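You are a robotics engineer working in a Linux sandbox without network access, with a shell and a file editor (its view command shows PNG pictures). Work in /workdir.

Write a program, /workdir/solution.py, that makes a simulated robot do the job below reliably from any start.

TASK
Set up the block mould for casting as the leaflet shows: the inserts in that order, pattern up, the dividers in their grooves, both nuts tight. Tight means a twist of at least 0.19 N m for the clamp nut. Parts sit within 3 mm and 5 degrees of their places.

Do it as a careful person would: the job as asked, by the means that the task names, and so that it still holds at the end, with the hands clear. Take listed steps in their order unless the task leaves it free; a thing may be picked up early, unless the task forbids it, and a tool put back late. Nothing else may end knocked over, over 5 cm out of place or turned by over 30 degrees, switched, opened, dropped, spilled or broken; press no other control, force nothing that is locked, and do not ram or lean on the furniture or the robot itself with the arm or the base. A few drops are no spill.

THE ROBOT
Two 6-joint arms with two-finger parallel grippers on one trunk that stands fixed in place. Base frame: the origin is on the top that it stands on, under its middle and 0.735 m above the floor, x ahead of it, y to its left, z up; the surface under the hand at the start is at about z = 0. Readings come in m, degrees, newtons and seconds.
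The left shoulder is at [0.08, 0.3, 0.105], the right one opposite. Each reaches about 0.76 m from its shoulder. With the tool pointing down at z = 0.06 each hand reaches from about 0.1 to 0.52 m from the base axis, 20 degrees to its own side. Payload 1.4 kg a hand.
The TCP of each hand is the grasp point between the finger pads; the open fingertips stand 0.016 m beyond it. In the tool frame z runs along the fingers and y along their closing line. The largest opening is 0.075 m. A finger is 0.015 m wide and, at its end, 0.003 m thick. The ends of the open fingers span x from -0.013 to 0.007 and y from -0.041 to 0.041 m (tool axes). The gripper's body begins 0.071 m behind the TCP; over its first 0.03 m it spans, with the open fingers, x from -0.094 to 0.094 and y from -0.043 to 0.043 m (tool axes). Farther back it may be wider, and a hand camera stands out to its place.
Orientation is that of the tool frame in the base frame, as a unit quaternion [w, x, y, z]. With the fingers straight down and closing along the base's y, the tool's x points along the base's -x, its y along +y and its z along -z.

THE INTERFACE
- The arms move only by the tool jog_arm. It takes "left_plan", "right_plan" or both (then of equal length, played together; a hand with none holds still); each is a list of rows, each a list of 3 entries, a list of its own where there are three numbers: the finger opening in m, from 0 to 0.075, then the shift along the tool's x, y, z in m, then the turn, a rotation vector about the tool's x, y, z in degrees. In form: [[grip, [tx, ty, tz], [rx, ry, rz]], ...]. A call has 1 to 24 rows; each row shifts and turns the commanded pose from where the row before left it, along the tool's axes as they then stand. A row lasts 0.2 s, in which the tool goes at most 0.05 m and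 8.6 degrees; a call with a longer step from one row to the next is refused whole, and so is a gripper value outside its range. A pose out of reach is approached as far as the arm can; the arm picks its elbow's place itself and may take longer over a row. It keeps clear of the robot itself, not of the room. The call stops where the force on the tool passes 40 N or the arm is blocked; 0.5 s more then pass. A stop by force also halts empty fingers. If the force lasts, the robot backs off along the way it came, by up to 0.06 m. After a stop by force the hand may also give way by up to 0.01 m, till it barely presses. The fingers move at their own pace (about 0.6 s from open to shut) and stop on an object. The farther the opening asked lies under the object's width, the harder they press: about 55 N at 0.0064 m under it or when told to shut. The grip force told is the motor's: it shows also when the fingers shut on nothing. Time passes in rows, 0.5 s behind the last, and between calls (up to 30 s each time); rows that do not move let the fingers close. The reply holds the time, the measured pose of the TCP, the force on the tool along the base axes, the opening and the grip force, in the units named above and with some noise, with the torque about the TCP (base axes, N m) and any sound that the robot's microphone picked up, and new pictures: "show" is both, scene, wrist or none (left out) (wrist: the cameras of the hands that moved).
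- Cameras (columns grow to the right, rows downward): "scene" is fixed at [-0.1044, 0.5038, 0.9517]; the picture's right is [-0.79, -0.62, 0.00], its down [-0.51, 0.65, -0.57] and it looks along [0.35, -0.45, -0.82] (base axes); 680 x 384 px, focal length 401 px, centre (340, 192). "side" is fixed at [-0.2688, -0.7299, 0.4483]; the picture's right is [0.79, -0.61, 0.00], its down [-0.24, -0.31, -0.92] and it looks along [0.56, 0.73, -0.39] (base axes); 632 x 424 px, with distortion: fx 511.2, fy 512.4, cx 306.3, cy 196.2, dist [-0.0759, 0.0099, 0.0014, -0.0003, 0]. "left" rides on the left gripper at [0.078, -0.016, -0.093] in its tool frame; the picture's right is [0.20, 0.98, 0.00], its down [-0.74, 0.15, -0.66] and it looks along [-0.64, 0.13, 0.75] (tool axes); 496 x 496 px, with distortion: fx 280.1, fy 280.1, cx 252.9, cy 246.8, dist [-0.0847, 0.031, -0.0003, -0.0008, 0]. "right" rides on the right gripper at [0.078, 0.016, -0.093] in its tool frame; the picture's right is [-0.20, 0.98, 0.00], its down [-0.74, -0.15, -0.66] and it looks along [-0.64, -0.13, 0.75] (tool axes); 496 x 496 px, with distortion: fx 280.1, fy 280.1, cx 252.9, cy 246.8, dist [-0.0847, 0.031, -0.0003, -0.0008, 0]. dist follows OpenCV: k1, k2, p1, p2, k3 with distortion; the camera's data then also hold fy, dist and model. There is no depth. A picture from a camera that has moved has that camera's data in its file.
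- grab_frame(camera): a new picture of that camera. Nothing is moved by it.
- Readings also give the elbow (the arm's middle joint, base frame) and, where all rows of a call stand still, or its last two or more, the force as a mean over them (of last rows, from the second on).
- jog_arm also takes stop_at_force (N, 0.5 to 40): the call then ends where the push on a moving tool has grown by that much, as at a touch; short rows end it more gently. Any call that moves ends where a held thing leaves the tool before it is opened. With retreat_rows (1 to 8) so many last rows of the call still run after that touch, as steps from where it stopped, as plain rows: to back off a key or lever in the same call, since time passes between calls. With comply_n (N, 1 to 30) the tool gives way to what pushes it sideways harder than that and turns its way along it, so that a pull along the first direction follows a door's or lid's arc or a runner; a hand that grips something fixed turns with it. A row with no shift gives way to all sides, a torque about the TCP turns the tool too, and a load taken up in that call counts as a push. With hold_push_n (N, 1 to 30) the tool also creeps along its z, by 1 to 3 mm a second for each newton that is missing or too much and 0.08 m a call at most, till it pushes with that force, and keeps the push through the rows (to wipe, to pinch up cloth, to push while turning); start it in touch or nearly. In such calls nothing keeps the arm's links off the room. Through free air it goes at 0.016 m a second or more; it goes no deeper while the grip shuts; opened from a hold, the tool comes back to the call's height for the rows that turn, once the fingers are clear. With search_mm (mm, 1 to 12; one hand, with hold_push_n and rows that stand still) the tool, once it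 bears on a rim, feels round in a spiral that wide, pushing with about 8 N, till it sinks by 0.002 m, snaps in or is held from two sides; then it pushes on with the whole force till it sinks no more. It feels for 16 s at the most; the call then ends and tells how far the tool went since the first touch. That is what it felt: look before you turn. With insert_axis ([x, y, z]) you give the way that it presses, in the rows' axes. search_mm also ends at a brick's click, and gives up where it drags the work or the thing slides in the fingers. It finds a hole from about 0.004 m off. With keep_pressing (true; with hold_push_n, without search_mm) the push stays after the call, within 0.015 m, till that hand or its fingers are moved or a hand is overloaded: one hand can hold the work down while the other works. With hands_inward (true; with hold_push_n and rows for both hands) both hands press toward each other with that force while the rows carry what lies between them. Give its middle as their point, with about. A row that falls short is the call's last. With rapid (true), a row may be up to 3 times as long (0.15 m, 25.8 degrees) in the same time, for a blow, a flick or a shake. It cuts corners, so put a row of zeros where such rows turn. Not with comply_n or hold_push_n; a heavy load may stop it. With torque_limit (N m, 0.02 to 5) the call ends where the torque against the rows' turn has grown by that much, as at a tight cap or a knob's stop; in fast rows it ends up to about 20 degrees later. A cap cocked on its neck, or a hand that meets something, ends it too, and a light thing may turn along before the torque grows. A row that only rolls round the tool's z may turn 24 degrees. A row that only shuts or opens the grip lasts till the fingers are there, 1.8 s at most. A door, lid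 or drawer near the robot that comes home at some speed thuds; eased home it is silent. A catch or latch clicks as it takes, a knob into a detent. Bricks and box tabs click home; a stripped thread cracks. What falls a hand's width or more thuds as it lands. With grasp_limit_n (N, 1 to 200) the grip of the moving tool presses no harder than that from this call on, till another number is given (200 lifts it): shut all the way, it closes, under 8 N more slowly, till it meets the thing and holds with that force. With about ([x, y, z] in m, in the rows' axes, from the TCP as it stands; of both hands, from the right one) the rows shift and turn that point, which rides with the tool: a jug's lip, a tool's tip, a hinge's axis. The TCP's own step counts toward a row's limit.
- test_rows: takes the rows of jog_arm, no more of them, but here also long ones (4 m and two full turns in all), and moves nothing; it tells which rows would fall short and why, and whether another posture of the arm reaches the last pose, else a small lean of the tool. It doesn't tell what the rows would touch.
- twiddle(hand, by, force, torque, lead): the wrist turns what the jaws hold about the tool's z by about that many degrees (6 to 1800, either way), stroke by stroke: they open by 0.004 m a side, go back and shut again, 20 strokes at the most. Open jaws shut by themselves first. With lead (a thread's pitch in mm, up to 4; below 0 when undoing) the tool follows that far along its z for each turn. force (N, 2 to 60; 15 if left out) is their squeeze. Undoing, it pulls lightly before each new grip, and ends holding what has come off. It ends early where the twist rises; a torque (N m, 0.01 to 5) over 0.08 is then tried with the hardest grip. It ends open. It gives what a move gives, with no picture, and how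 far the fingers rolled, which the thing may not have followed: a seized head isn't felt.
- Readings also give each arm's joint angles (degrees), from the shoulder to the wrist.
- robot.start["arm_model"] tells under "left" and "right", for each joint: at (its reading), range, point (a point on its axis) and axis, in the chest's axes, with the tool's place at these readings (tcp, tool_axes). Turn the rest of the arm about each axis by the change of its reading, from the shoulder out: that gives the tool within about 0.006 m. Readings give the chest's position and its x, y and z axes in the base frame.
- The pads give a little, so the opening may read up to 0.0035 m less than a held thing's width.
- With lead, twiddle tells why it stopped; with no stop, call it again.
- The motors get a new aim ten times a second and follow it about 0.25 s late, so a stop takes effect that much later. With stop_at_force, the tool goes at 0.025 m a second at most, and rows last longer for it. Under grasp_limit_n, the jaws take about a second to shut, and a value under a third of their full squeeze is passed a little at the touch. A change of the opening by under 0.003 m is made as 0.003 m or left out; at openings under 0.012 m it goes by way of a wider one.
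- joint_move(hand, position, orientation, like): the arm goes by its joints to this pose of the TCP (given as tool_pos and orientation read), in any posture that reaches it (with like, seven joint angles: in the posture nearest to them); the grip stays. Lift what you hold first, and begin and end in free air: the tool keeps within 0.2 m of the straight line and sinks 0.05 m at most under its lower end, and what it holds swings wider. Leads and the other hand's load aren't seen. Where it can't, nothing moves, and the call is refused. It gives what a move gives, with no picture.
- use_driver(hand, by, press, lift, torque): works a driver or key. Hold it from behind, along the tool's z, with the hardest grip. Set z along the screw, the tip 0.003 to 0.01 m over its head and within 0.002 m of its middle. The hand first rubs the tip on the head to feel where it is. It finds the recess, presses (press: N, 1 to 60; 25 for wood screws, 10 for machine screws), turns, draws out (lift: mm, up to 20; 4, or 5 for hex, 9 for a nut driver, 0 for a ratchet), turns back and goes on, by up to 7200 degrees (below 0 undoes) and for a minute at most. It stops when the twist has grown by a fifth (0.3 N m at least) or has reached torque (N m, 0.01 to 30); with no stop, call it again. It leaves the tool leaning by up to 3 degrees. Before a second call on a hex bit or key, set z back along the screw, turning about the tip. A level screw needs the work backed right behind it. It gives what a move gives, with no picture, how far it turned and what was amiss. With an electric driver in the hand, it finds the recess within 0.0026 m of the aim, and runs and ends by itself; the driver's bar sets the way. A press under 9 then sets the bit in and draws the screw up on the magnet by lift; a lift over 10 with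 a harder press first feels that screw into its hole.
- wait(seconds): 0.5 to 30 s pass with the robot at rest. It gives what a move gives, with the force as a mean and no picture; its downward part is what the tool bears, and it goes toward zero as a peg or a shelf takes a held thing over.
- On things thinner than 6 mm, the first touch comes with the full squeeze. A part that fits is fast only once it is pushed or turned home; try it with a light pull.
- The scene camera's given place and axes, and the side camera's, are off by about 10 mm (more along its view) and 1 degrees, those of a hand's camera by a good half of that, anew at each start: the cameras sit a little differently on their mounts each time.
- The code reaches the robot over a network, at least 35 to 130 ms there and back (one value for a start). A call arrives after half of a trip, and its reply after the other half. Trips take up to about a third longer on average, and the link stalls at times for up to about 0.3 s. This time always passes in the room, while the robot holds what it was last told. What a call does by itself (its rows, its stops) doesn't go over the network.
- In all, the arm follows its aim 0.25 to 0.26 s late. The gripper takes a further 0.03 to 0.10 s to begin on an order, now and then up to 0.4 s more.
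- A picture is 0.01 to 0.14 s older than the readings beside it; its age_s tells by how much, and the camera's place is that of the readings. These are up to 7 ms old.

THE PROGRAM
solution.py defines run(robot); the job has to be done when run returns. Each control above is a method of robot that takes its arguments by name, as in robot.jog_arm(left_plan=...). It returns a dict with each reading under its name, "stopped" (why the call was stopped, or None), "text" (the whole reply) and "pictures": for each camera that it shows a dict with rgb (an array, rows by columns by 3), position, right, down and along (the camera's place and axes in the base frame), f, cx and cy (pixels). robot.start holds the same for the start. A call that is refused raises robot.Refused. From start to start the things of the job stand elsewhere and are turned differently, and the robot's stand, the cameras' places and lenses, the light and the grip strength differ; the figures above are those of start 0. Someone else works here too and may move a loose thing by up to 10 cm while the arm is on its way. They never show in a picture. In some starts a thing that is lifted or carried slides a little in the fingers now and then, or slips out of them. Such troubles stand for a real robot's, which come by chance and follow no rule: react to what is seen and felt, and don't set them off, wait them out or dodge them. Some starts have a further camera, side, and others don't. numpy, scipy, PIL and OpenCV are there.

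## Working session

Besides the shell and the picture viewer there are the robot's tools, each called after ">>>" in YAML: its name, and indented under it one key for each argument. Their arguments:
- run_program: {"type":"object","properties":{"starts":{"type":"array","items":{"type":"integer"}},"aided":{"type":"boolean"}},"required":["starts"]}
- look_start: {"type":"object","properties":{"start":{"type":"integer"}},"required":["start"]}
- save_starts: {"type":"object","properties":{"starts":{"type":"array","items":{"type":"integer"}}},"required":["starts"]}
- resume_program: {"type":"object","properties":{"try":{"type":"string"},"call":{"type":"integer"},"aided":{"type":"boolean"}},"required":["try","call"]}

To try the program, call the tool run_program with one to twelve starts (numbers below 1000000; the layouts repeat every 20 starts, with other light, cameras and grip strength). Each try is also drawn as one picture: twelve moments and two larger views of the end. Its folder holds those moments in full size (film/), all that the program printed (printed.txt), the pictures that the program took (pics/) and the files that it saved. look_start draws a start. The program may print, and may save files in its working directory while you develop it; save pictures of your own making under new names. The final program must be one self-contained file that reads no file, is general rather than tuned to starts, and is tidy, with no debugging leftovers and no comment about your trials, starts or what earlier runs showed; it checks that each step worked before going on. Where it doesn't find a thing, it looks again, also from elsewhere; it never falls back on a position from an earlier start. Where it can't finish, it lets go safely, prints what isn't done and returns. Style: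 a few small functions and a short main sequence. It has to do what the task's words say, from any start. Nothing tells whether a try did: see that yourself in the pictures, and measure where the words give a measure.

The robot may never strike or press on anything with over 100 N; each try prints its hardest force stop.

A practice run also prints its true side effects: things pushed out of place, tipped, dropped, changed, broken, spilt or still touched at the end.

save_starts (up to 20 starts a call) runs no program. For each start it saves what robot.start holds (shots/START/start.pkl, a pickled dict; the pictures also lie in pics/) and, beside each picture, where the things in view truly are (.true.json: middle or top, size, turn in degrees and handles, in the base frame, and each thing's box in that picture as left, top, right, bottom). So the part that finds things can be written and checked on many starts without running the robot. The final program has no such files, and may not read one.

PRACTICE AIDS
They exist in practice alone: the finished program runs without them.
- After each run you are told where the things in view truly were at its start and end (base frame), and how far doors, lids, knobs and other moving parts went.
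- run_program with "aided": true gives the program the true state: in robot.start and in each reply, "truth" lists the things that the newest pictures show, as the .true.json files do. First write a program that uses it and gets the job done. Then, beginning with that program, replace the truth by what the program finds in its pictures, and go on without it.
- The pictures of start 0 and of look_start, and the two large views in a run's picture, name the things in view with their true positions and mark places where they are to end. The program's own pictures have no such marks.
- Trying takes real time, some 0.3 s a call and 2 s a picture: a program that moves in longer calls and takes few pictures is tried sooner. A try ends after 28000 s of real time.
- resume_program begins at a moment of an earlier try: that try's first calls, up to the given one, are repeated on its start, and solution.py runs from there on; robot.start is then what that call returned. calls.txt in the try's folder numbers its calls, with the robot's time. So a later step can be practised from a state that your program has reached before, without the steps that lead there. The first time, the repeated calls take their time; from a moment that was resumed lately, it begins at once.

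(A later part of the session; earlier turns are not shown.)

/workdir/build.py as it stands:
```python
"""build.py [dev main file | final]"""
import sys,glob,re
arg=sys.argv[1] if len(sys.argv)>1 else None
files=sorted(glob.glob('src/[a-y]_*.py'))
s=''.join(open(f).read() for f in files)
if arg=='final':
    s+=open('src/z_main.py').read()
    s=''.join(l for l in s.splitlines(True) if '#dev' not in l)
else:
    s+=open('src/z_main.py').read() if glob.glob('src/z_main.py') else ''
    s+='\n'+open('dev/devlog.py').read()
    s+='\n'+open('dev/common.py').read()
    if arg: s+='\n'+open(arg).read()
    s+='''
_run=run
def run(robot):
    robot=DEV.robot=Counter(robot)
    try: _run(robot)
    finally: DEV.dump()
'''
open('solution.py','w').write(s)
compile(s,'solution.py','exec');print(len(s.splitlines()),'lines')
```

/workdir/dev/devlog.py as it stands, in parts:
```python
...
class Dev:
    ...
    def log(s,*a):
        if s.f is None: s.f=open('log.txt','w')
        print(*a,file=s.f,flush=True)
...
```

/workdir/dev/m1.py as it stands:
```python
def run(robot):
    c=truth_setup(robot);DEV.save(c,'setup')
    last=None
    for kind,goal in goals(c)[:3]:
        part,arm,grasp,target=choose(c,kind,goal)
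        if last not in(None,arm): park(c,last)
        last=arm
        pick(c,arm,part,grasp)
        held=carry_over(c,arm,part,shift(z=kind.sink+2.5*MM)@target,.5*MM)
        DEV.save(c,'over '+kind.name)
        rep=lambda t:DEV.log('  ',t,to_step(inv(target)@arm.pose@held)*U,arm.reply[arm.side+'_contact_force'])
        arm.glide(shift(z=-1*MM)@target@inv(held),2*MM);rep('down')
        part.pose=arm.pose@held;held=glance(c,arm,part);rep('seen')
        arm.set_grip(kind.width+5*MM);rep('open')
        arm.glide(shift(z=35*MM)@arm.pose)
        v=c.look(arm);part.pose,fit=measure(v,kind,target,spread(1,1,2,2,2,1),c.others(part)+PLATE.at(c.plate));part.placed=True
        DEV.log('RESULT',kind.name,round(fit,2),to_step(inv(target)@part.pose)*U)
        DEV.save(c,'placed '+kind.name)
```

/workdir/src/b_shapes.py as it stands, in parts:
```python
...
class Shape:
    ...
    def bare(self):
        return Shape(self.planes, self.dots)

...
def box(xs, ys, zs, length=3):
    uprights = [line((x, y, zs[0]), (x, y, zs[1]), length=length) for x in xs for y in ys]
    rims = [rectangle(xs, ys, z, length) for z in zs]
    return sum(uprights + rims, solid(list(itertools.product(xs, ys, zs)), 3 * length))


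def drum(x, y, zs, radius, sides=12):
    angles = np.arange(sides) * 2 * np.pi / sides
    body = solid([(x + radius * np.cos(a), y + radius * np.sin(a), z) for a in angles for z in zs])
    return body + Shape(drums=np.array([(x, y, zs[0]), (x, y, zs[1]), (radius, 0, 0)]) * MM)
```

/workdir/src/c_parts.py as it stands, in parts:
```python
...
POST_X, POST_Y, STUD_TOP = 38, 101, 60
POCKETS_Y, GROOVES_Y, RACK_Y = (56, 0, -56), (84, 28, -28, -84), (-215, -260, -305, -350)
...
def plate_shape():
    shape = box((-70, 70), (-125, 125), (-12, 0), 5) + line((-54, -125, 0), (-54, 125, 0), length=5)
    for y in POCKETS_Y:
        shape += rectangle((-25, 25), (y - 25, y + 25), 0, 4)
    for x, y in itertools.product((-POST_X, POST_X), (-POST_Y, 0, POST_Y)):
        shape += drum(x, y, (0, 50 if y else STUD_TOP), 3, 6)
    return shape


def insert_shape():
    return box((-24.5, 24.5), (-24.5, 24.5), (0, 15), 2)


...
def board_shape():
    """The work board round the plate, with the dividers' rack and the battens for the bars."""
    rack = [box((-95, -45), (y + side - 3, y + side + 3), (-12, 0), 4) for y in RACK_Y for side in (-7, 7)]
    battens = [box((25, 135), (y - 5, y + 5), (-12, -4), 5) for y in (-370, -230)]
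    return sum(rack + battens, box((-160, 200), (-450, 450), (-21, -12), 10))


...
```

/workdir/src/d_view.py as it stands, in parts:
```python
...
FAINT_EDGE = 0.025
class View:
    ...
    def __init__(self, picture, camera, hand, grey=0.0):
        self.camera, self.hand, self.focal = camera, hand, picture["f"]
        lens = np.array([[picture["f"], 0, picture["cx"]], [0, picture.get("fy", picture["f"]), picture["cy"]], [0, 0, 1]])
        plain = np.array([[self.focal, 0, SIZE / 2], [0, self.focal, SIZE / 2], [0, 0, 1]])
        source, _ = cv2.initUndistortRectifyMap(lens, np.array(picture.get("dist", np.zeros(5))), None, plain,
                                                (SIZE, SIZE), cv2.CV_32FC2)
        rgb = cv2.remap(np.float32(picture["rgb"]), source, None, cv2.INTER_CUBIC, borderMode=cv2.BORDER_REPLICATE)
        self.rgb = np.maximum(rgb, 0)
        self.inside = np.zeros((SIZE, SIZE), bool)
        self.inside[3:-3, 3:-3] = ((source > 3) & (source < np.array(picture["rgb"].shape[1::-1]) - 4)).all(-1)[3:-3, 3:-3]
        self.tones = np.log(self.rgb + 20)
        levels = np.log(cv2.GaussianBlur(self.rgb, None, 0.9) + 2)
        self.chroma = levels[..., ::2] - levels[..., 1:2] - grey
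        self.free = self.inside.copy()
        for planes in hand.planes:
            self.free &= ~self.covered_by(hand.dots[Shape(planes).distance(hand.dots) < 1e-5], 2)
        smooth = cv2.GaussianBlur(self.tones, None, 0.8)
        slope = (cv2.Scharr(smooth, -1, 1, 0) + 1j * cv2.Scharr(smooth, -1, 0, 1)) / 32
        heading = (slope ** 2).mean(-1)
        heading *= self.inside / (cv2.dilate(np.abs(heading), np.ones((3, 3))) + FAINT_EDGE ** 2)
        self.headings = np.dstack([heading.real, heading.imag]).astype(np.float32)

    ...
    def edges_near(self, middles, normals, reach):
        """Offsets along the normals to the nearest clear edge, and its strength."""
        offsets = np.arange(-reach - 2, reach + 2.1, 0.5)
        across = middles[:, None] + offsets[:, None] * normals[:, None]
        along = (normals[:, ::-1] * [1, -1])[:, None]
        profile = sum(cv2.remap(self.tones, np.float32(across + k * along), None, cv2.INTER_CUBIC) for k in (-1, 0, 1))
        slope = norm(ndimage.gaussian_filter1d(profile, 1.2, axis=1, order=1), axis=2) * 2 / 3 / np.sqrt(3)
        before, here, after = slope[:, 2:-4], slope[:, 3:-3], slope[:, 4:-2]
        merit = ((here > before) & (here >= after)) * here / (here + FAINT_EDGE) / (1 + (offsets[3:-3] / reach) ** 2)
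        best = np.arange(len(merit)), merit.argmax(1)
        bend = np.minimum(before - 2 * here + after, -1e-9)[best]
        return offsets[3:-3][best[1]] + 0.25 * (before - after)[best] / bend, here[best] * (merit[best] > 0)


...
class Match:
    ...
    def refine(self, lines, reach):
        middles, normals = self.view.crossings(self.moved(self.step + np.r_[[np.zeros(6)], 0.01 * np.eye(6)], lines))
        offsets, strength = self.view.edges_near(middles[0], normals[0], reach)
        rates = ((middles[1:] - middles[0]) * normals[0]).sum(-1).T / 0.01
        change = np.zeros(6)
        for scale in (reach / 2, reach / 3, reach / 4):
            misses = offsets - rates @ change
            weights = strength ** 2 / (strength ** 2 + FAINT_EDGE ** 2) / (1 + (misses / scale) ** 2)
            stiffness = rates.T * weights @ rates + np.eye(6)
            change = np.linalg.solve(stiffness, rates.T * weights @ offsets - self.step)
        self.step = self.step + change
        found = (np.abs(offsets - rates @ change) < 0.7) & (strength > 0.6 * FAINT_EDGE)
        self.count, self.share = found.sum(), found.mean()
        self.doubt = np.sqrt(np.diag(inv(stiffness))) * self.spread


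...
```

```bash
cd /workdir; sed -i 's/(-24.5, 24.5), (0, 15), 2)/(-24.5, 24.5), (0, 17.8), 2)/' src/c_parts.py
python3 - <<'E'
s=open('src/d_view.py').read()
s=s.replace("np.log(self.rgb + 20)","np.log(self.rgb + 12)")
s=s.replace("for k in (-1, 0, 1))","for k in range(-2, 3))").replace("gaussian_filter1d(profile, 1.2, axis=1, order=1), axis=2) * 2 / 3 / np.sqrt(3)","gaussian_filter1d(profile, 1.5, axis=1, order=1), axis=2) * 2 / 5 / np.sqrt(3)")
s=s.replace("strength > 0.6 * FAINT_EDGE","strength > 0.4 * FAINT_EDGE")
open('src/d_view.py','w').write(s)
s=open('src/c_parts.py').read()
s=s.replace("for y in RACK_Y for side in (-7, 7)]","for y in RACK_Y for side in (-7, 7)]").replace("return sum(rack + battens, box(","return sum((part.bare() for part in rack + battens), box(")
s=s.replace("drum(x, y, (0, 50 if y else STUD_TOP), 3, 6)","drum(x, y, (0, 49 if y else STUD_TOP - 1), 3, 6)")
open('src/c_parts.py','w').write(s)
E
python3 build.py dev/m1.py
```

```text
1024 lines
```

>>> run_program:
  starts: [3,10,17,18]
  aided: true

```text
start 3: the program ran to its end; ended at 264 s after 124 calls; force stops 0; side effects: none; picture: runs/010_start3/film.png
truly, at the start (base frame, m): flower insert middle [0.131, 0.177, 0.01], turned -26.0 degrees; pyramid insert middle [0.234, 0.391, 0.019], turned -180.0 degrees; ring insert middle [0.276, 0.141, 0.019], turned 105.0 degrees; grooved rail middle [0.343, 0.376, 0.029], turned 104.0 degrees; clamp bar middle [0.38, -0.34, 0.021], turned -91.0 degrees; grooved rail middle [0.46, 0.246, 0.029], turned 69.0 degrees; clamp bar middle [0.44, -0.34, 0.021], turned -89.0 degrees; divider middle [0.26, -0.255, 0.029], turned -90.0 degrees; divider middle [0.26, -0.3, 0.029], turned -90.0 degrees; divider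 middle [0.26, -0.345, 0.029], turned -90.0 degrees; divider middle [0.26, -0.39, 0.029], turned -90.0 degrees; clamp nut middle [0.173, -0.476, 0.017], turned 123.0 degrees; clamp nut middle [0.325, -0.298, 0.017], turned 123.0 degrees; block mould work board middle [0.35, -0.04, 0.011], turned -90.0 degrees; mould base middle [0.33, -0.04, 0.045], turned -90.0 degrees; leaflet middle [0.654, -0.066, 0.133], turned -87.0 degrees
truly, at the end (base frame, m): flower insert middle [0.33, 0.017, 0.027], turned -90.0 degrees; pyramid insert middle [0.329, -0.039, 0.027], turned -180.0 degrees; ring insert middle [0.331, -0.09, 0.029], turned 90.0 degrees; grooved rail middle [0.343, 0.376, 0.029], turned 104.0 degrees; clamp bar middle [0.38, -0.34, 0.021], turned -91.0 degrees; grooved rail middle [0.46, 0.246, 0.029], turned 69.0 degrees; clamp bar middle [0.44, -0.34, 0.021], turned -89.0 degrees; divider middle [0.26, -0.255, 0.029], turned -90.0 degrees; divider middle [0.26, -0.3, 0.029], turned -90.0 degrees; divider middle [0.26, -0.345, 0.029], turned -90.0 degrees; divider middle [0.26, -0.39, 0.029], turned -90.0 degrees; clamp nut middle [0.173, -0.476, 0.017], turned 123.0 degrees; clamp nut middle [0.325, -0.298, 0.017], turned 123.0 degrees; mould base middle [0.33, -0.04, 0.045], turned -90.0 degrees; block mould work board middle [0.35, -0.04, 0.011], turned -90.0 degrees; leaflet middle [0.654, -0.066, 0.133], turned -87.0 degrees

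start 10: the program crashed; ended at 116 s after 59 calls; force stops 0; side effects: none; picture: runs/010_start10/film.png
truly, at the start (base frame, m): flower insert middle [0.272, 0.506, 0.019], turned 50.0 degrees; pyramid insert middle [0.177, 0.547, 0.019], turned 117.0 degrees; ring insert middle [0.212, 0.037, 0.019], turned 41.0 degrees; grooved rail middle [0.352, 0.405, 0.029], turned -89.0 degrees; clamp bar middle [0.38, -0.19, 0.021], turned -91.0 degrees; grooved rail middle [0.411, 0.372, 0.029], turned 94.0 degrees; clamp bar middle [0.44, -0.19, 0.021], turned -89.0 degrees; divider middle [0.26, -0.105, 0.029], turned -90.0 degrees; divider middle [0.26, -0.15, 0.029], turned -90.0 degrees; divider middle [0.26, -0.195, 0.029], turned -90.0 degrees; divider middle [0.26, -0.24, 0.029], turned -90.0 degrees; clamp nut middle [0.206, -0.278, 0.017], turned -95.0 degrees; clamp nut middle [0.377, -0.334, 0.017], turned -54.0 degrees; mould base middle [0.33, 0.11, 0.045], turned -90.0 degrees; block mould work board middle [0.35, 0.11, 0.011], turned -90.0 degrees; leaflet middle [0.652, 0.069, 0.133], turned -89.0 degrees
truly, at the end (base frame, m): flower insert middle [0.255, 0.407, 0.019], turned 89.0 degrees; pyramid insert middle [0.177, 0.547, 0.019], turned 117.0 degrees; ring insert middle [0.212, 0.037, 0.019], turned 41.0 degrees; grooved rail middle [0.352, 0.405, 0.029], turned -89.0 degrees; clamp bar middle [0.38, -0.19, 0.021], turned -91.0 degrees; grooved rail middle [0.411, 0.372, 0.029], turned 94.0 degrees; clamp bar middle [0.44, -0.19, 0.021], turned -89.0 degrees; divider middle [0.26, -0.105, 0.029], turned -90.0 degrees; divider middle [0.26, -0.15, 0.029], turned -90.0 degrees; divider middle [0.26, -0.195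, 0.029], turned -90.0 degrees; divider middle [0.26, -0.24, 0.029], turned -90.0 degrees; clamp nut middle [0.206, -0.278, 0.017], turned -95.0 degrees; clamp nut middle [0.377, -0.334, 0.017], turned -54.0 degrees; mould base middle [0.33, 0.11, 0.045], turned -90.0 degrees; block mould work board middle [0.35, 0.11, 0.011], turned -90.0 degrees
Traceback (most recent call last):
  File "solution.py", line 1023, in run
    try: _run(robot)
         ~~~~^^^^^^^
  File "solution.py", line 1008, in run
    pick(c,arm,part,grasp)
    ~~~~^^^^^^^^^^^^^^^^^^
  File "solution.py", line 894, in pick
    above = shift(z=part.shape.dots[:, 2].max() + 14 * MM - (part.pose @ grasp @ FINGERTIP)[2, 3])
                                                             ~~~~~~~~~~^~~~~~~
ValueError: matmul: Input operand 1 does not have enough dimensions (has 0, gufunc core with signature (n?,k),(k,m?)->(n?,m?) requires 1)

start 17: the program ran to its end; ended at 275 s after 126 calls; force stops 0; side effects: none; picture: runs/010_start17/film.png
truly, at the start (base frame, m): flower insert middle [0.252, 0.23, 0.019], turned -20.0 degrees; pyramid insert middle [0.316, 0.46, 0.019], turned 58.0 degrees; ring insert middle [0.156, 0.481, 0.01], turned -8.0 degrees; grooved rail middle [0.402, 0.405, 0.029], turned -89.0 degrees; clamp bar middle [0.43, -0.19, 0.021], turned -91.0 degrees; grooved rail middle [0.454, 0.516, 0.029], turned -97.0 degrees; clamp bar middle [0.49, -0.19, 0.021], turned -89.0 degrees; divider middle [0.31, -0.105, 0.029], turned -90.0 degrees; divider middle [0.31, -0.15, 0.029], turned -90.0 degrees; divider middle [0.31, -0.195, 0.029], turned -90.0 degrees; divider middle [0.31, -0.24, 0.029], turned -90.0 degrees; clamp nut middle [0.247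, -0.309, 0.017], turned -136.0 degrees; clamp nut middle [0.362, -0.338, 0.017], turned -15.0 degrees; mould base middle [0.38, 0.11, 0.045], turned -90.0 degrees; block mould work board middle [0.4, 0.11, 0.011], turned -90.0 degrees; leaflet middle [0.703, 0.128, 0.133], turned -91.0 degrees
truly, at the end (base frame, m): flower insert middle [0.38, 0.169, 0.029], turned -91.0 degrees; pyramid insert middle [0.378, 0.119, 0.032], turned -1.0 degrees; ring insert middle [0.38, 0.058, 0.029], turned -180.0 degrees; grooved rail middle [0.402, 0.405, 0.029], turned -89.0 degrees; clamp bar middle [0.43, -0.19, 0.021], turned -91.0 degrees; grooved rail middle [0.454, 0.516, 0.029], turned -97.0 degrees; clamp bar middle [0.49, -0.19, 0.021], turned -89.0 degrees; divider middle [0.31, -0.105, 0.029], turned -90.0 degrees; divider middle [0.31, -0.15, 0.029], turned -90.0 degrees; divider middle [0.31, -0.195, 0.029], turned -90.0 degrees; divider middle [0.31, -0.24, 0.029], turned -90.0 degrees; clamp nut middle [0.247, -0.309, 0.017], turned -136.0 degrees; clamp nut middle [0.362, -0.338, 0.017], turned -15.0 degrees; mould base middle [0.38, 0.11, 0.045], turned -90.0 degrees; block mould work board middle [0.4, 0.11, 0.011], turned -90.0 degrees; leaflet middle [0.703, 0.128, 0.133], turned -91.0 degrees

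start 18: the program crashed; ended at 114 s after 64 calls; force stops 0; side effects: none; picture: runs/010_start18/film.png
truly, at the start (base frame, m): flower insert middle [0.245, 0.142, 0.019], turned -133.0 degrees; pyramid insert middle [0.235, 0.307, 0.019], turned 173.0 degrees; ring insert middle [0.249, 0.032, 0.019], turned -107.0 degrees; grooved rail middle [0.402, 0.255, 0.029], turned -89.0 degrees; clamp bar middle [0.43, -0.34, 0.021], turned -91.0 degrees; grooved rail middle [0.503, 0.225, 0.029], turned 54.0 degrees; clamp bar middle [0.49, -0.34, 0.021], turned -89.0 degrees; divider middle [0.31, -0.255, 0.029], turned -90.0 degrees; divider middle [0.31, -0.3, 0.029], turned -90.0 degrees; divider middle [0.31, -0.345, 0.029], turned -90.0 degrees; divider middle [0.31, -0.39, 0.029], turned -90.0 degrees; clamp nut middle [0.179, -0.131, 0.008], turned -146.0 degrees; clamp nut middle [0.375, -0.387, 0.017], turned 150.0 degrees; block mould work board middle [0.4, -0.04, 0.011], turned -90.0 degrees; mould base middle [0.38, -0.04, 0.045], turned -90.0 degrees; leaflet middle [0.711, -0.063, 0.133], turned -89.0 degrees
truly, at the end (base frame, m): flower insert middle [0.379, 0.019, 0.029], turned -180.0 degrees; pyramid insert middle [0.3, 0.268, 0.019], turned 156.0 degrees; ring insert middle [0.249, 0.032, 0.019], turned -107.0 degrees; grooved rail middle [0.402, 0.255, 0.029], turned -89.0 degrees; clamp bar middle [0.43, -0.34, 0.021], turned -91.0 degrees; grooved rail middle [0.503, 0.225, 0.029], turned 54.0 degrees; clamp bar middle [0.49, -0.34, 0.021], turned -89.0 degrees; divider middle [0.31, -0.255, 0.029], turned -90.0 degrees; divider middle [0.31, -0.3, 0.029], turned -90.0 degrees; divider middle [0.31,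 -0.345, 0.029], turned -90.0 degrees; divider middle [0.31, -0.39, 0.029], turned -90.0 degrees; clamp nut middle [0.179, -0.131, 0.008], turned -146.0 degrees; clamp nut middle [0.375, -0.387, 0.017], turned 150.0 degrees; mould base middle [0.38, -0.04, 0.045], turned -90.0 degrees; block mould work board middle [0.4, -0.04, 0.011], turned -90.0 degrees
Traceback (most recent call last):
  File "solution.py", line 1023, in run
    try: _run(robot)
         ~~~~^^^^^^^
  File "solution.py", line 1009, in run
    held=carry_over(c,arm,part,shift(z=kind.sink+2.5*MM)@target,.5*MM)
  File "solution.py", line 918, in carry_over
    travel(cell, arm, arm.solve(shift(z=5 * MM) @ pose @ inv(held)), part)
    ~~~~~~^^^^^^^^^^^^^^^^^^^^^^^^^^^^^^^^^^^^^^^^^^^^^^^^^^^^^^^^^^^^^^^^
  File "solution.py", line 810, in travel
    raise Trouble("the way is not clear")
<run_path>.Trouble: the way is not clear
```

```bash
cd /workdir; for s in 3 10 17 18; do echo == $s; sed -n '/CHECKPOINT setup/,$p' runs/010_start$s/log.txt | grep -E "PLAN|closed|in hand|off|down|seen|RESULT|jog|fit" | cut -c1-150; done
```

```text
== 3
PLAN flower insert 2.6462123046666663 left [  0.     2.69  22.4  123.66 123.66  -7.56]
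  pick fit 0.75
  closed 0.0458 50.4
   held fit 0.46 opening 0.0458
  in hand [ 0.39 -1.58 -3.57  3.1  -0.2  -0.98] expected [ 0.44 -0.58 -0.08 -0.04 -0.36 -0.07]
   held fit 0.65 opening 0.0458
  off [ 2.2  -2.13  8.14 -2.87  0.54 -0.58] 9.97
   held fit 0.77 opening 0.0458
  off [ 1.89 -0.22 -1.98 -0.32  0.08  0.04] 2.86
   held fit 0.74 opening 0.0456
  off [-0.92  0.07 -1.5   0.38  0.42  0.01] 2.06
   held fit 0.66 opening 0.0456
  off [-0.18  0.69  0.49 -0.18  0.31  0.27] 0.92
   down [ 1.4  -1.88  1.35 -0.5  -0.21  0.05] [0.1, 0.2, 0.2]
   held fit 0.76 opening 0.0454
   seen [ 1.26 -2.42  1.88 -0.98 -0.12 -0.08] [0.1, 0.2, 0.2]
RESULT flower insert 0.85 [ 0.53  0.46 -0.29 -0.23 -0.53  0.63]
PLAN pyramid insert 3.1443007684483915 left [  -0.     -2.69   22.4  -123.66  123.66    7.56]
  pick fit 0.88
  closed 0.0456 51.4
   held fit 0.66 opening 0.0456
  in hand [-0.36  2.94 -2.36  1.07 -0.44 -0.32] expected [ 0.46  0.07 -0.28 -0.07 -0.22  0.12]
   held fit 0.58 opening 0.0456
  off [ 1.55 -3.78  2.44 -1.91 -0.02 -0.22] 5.26
   held fit 0.57 opening 0.0456
  off [-0.03  0.89  0.84 -0.17 -0.17 -0.22] 1.3
   held fit 0.58 opening 0.0456
  off [ 0.75  0.78  0.75 -0.01 -0.34 -0.01] 1.4
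   held fit 0.58 opening 0.0456
  off [ 0.83  1.76  2.95  0.49 -0.47 -0.03] 3.88
   down [ 0.37  0.65  2.7   0.15 -0.01  0.1 ] [1.7, -1.5, 2.5]
   held fit 0.66 opening 0.0454
   seen [ 0.34  0.69  2.43  0.19 -0.1   0.03] [1.7, -1.5, 2.5]
RESULT pyramid insert 0.8 [ 0.28 -0.32  1.14 -5.38 -0.23  0.85]
PLAN ring insert 2.782995559722388 left [  -0.     -2.69   22.4  -123.66  123.66    7.56]
  pick fit 0.83
  closed 0.0456 50.3
   held fit 0.62 opening 0.0456
  in hand [-0.48  4.02 -1.98 -0.2  -0.73 -0.76] expected [-0.91  1.15  0.24 -0.09  0.04 -0.01]
   held fit 0.65 opening 0.0456
  off [ 2.1   1.69  3.43  1.01 -0.69 -0.62] 4.99
   held fit 0.59 opening 0.0454
  off [ 0.01 -0.55 -0.64  0.01  0.07  0.3 ] 0.93
   held fit 0.60 opening 0.0454
  off [ 0.35 -0.31 -1.19 -0.08 -0.1  -0.25] 1.36
   held fit 0.61 opening 0.0454
  off [-0.15  3.02 -0.01 -5.9   0.17  0.43] 4.13
   down [-0.61  2.24  3.23  0.31  0.33  0.05] [1.1, -1.0, 5.1]
   held fit 0.43 opening 0.0454
   seen [-2.81  1.02  3.   -0.79  2.16  0.91] [1.1, -1.0, 5.1]
RESULT ring insert 0.53 [-1.7  -3.29 -1.46 -5.19  0.   -0.19]
== 10
PLAN flower insert 2.595968952613036 left [  0.     2.69  22.4  123.66 123.66  -7.56]
  pick fit 0.01
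  closed 0.0 43.3
   held fit 0.00 opening 0.0
  in hand [-0.87 -0.11  1.43 -0.55 -0.48 -1.1 ] expected [ 0.7  -0.18 -0.43 -0.2   0.12  0.18]
   held fit 0.00 opening 0.0
  off [ 0.81  0.4   7.02 -1.16 -0.88  0.33] 7.97
   held fit 0.00 opening 0.0
  off [ 0.4  -1.92 -0.09  2.45  0.37 -0.08] 2.35
   held fit 0.01 opening 0.0
  off [ 0.21  2.95 -2.06  4.75 -0.15 -0.25] 5.21
   held fit 0.00 opening 0.0
  off [-0.21  1.24 -2.4  -0.59  0.6   0.05] 3.18
   down [ 0.27  0.22  1.2  -0.09 -0.06  0.11] [-0.1, 0.4, 0.7]
   held fit 0.00 opening 0.0
   seen [ 0.09  0.01  1.39  1.84 -0.58 -0.01] [-0.1, 0.4, 0.7]
RESULT flower insert 0.0 [-0.52 -0.27  0.15  1.72  1.45  0.92]
PLAN pyramid insert inf None False
== 17
PLAN flower insert 2.5817493604262807 left [  0.     2.69  22.4  123.66 123.66  -7.56]
  pick fit 0.82
  closed 0.0453 55.6
   held fit 0.56 opening 0.0453
  in hand [ 0.44 -2.5  -4.33  1.89  0.16 -0.38] expected [ 0.03 -0.18 -0.22  0.01 -0.13  0.05]
   held fit 0.78 opening 0.0453
  off [ 2.82  2.62  4.91  1.17 -0.28  0.05] 6.73
   held fit 0.75 opening 0.0453
  off [-1.56 -1.68 -1.09 -4.24  0.29 -0.12] 3.84
   held fit 0.79 opening 0.0453
  off [ 0.61  0.31 -0.58 -0.07 -0.07  0.18] 0.95
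   held fit 0.82 opening 0.0453
  off [ 0.07  2.68 -2.63  3.93  0.39 -0.35] 5.18
   down [ 1.29 -0.68  0.17 -0.2  -0.02 -0.03] [-0.9, 0.0, -0.2]
   held fit 0.80 opening 0.0453
   seen [ 1.66 -1.49  2.31 -3.69 -0.27  0.13] [-0.9, 0.0, -0.2]
RESULT flower insert 0.91 [ 0.88  2.53  1.61  5.52 -0.49  0.16]
PLAN pyramid insert 2.8606303955696073 left [  0.     2.69  22.4  123.66 123.66  -7.56]
  pick fit 0.98
  closed 0.0453 55.9
   held fit 0.91 opening 0.0453
  in hand [ 0.5  -2.74 -3.91  1.27  0.21 -0.71] expected [-0.37 -0.73  0.22  0.04  0.08  0.24]
   held fit 0.71 opening 0.0453
  off [-2.07  1.08  7.82 -2.99 -0.13 -0.34] 9.47
   held fit 0.72 opening 0.0453
  off [ 2.12 -0.22 -0.2  -0.13 -0.15  0.17] 2.22
   held fit 0.71 opening 0.0453
  off [-0.38 -0.28 -0.59  0.19  0.13 -0.19] 0.93
   held fit 0.74 opening 0.0453
  off [-0.04  0.15  1.08  0.06  0.26  0.12] 1.22
   down [0.2  0.14 0.51 0.06 0.02 0.01] [1.0, -0.6, 3.7]
   held fit 0.74 opening 0.0453
   seen [ 0.42 -0.04  0.47 -0.1  -0.17 -0.01] [1.0, -0.6, 3.7]
RESULT pyramid insert 0.86 [-0.05  2.76  1.05  5.4  -0.3   0.24]
PLAN ring insert 2.64744496608493 left [ -2.69   0.    22.4    0.   173.     0.  ]
  pick fit 0.92
  closed 0.0456 55.8
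   held fit 0.82 opening 0.0456
  in hand [ 3.18  0.43 -2.7  -0.53 -1.72  0.01] expected [-0.88 -0.4   0.64 -0.3  -0.01  0.22]
   held fit 0.81 opening 0.0456
  off [-5.49 -3.33 11.83 -0.27  0.71  0.36] 13.81
   held fit 0.84 opening 0.0453
  off [ 1.79 -0.32 -5.08 -0.5  -0.16 -0.25] 5.69
   held fit 0.79 opening 0.0453
  off [-0.24  1.03 -0.13 -0.04  0.13 -0.11] 1.12
   held fit 0.81 opening 0.0453
  off [-0.27 -0.25  1.05  0.14 -0.1   0.1 ] 1.21
   down [ 0.2   0.14  1.53  0.14 -0.1  -0.06] [-0.4, 0.3, -0.1]
   held fit 0.84 opening 0.0453
   seen [-0.22  0.09  2.    0.04 -0.01 -0.02] [-0.4, 0.3, -0.1]
RESULT ring insert 0.97 [-3.53 -0.2   1.49  0.14  5.73  0.05]
== 18
PLAN flower insert 2.8220406316501805 left [ -2.69   0.    22.4    0.   173.     0.  ]
  pick fit 0.80
  closed 0.0456 53.2
   held fit 0.52 opening 0.0456
  in hand [ 3.64  0.47 -2.09 -0.07  1.2  -0.76] expected [ 0.63  0.58  0.77 -0.05 -0.34 -0.28]
   held fit 0.73 opening 0.0456
  off [-0.98  3.91  7.27  0.64 -3.54  0.5 ] 10.02
   held fit 0.76 opening 0.0456
  off [ 0.73 -1.01  0.31  0.   -0.39 -0.01] 1.33
   held fit 0.73 opening 0.0456
  off [-0.5  -0.23 -0.64  0.03  0.14 -0.37] 1.05
   held fit 0.76 opening 0.0456
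  off [ 0.17  0.04  0.19  0.06 -0.17  0.1 ] 0.33
   down [ 1.08 -1.66  0.48  0.14 -0.09 -0.06] [2.2, -2.4, 3.7]
   held fit 0.78 opening 0.0456
   seen [-0.17 -0.56  0.21  0.04 -0.29  0.16] [2.2, -2.4, 3.7]
RESULT flower insert 0.94 [-3.4  -0.36  1.54  0.51  5.52  0.18]
PLAN pyramid insert 3.159637627903322 left [   4.6    -0.     22.55 -178.66    0.     21.94]
  pick fit 0.95
  closed 0.0456 54.2
   held fit 0.84 opening 0.0456
  in hand [-0.24 -0.92  0.06  0.46 -0.46 -0.25] expected [-0.33 -1.    0.23 -0.39 -0.07  0.1 ]
  jog left 13 {} stop stopped in row 5 (left hand): the held thing left the tool; the commanded pose is now the measured one F [-1.8, 0.6, -1.6] t 113
```

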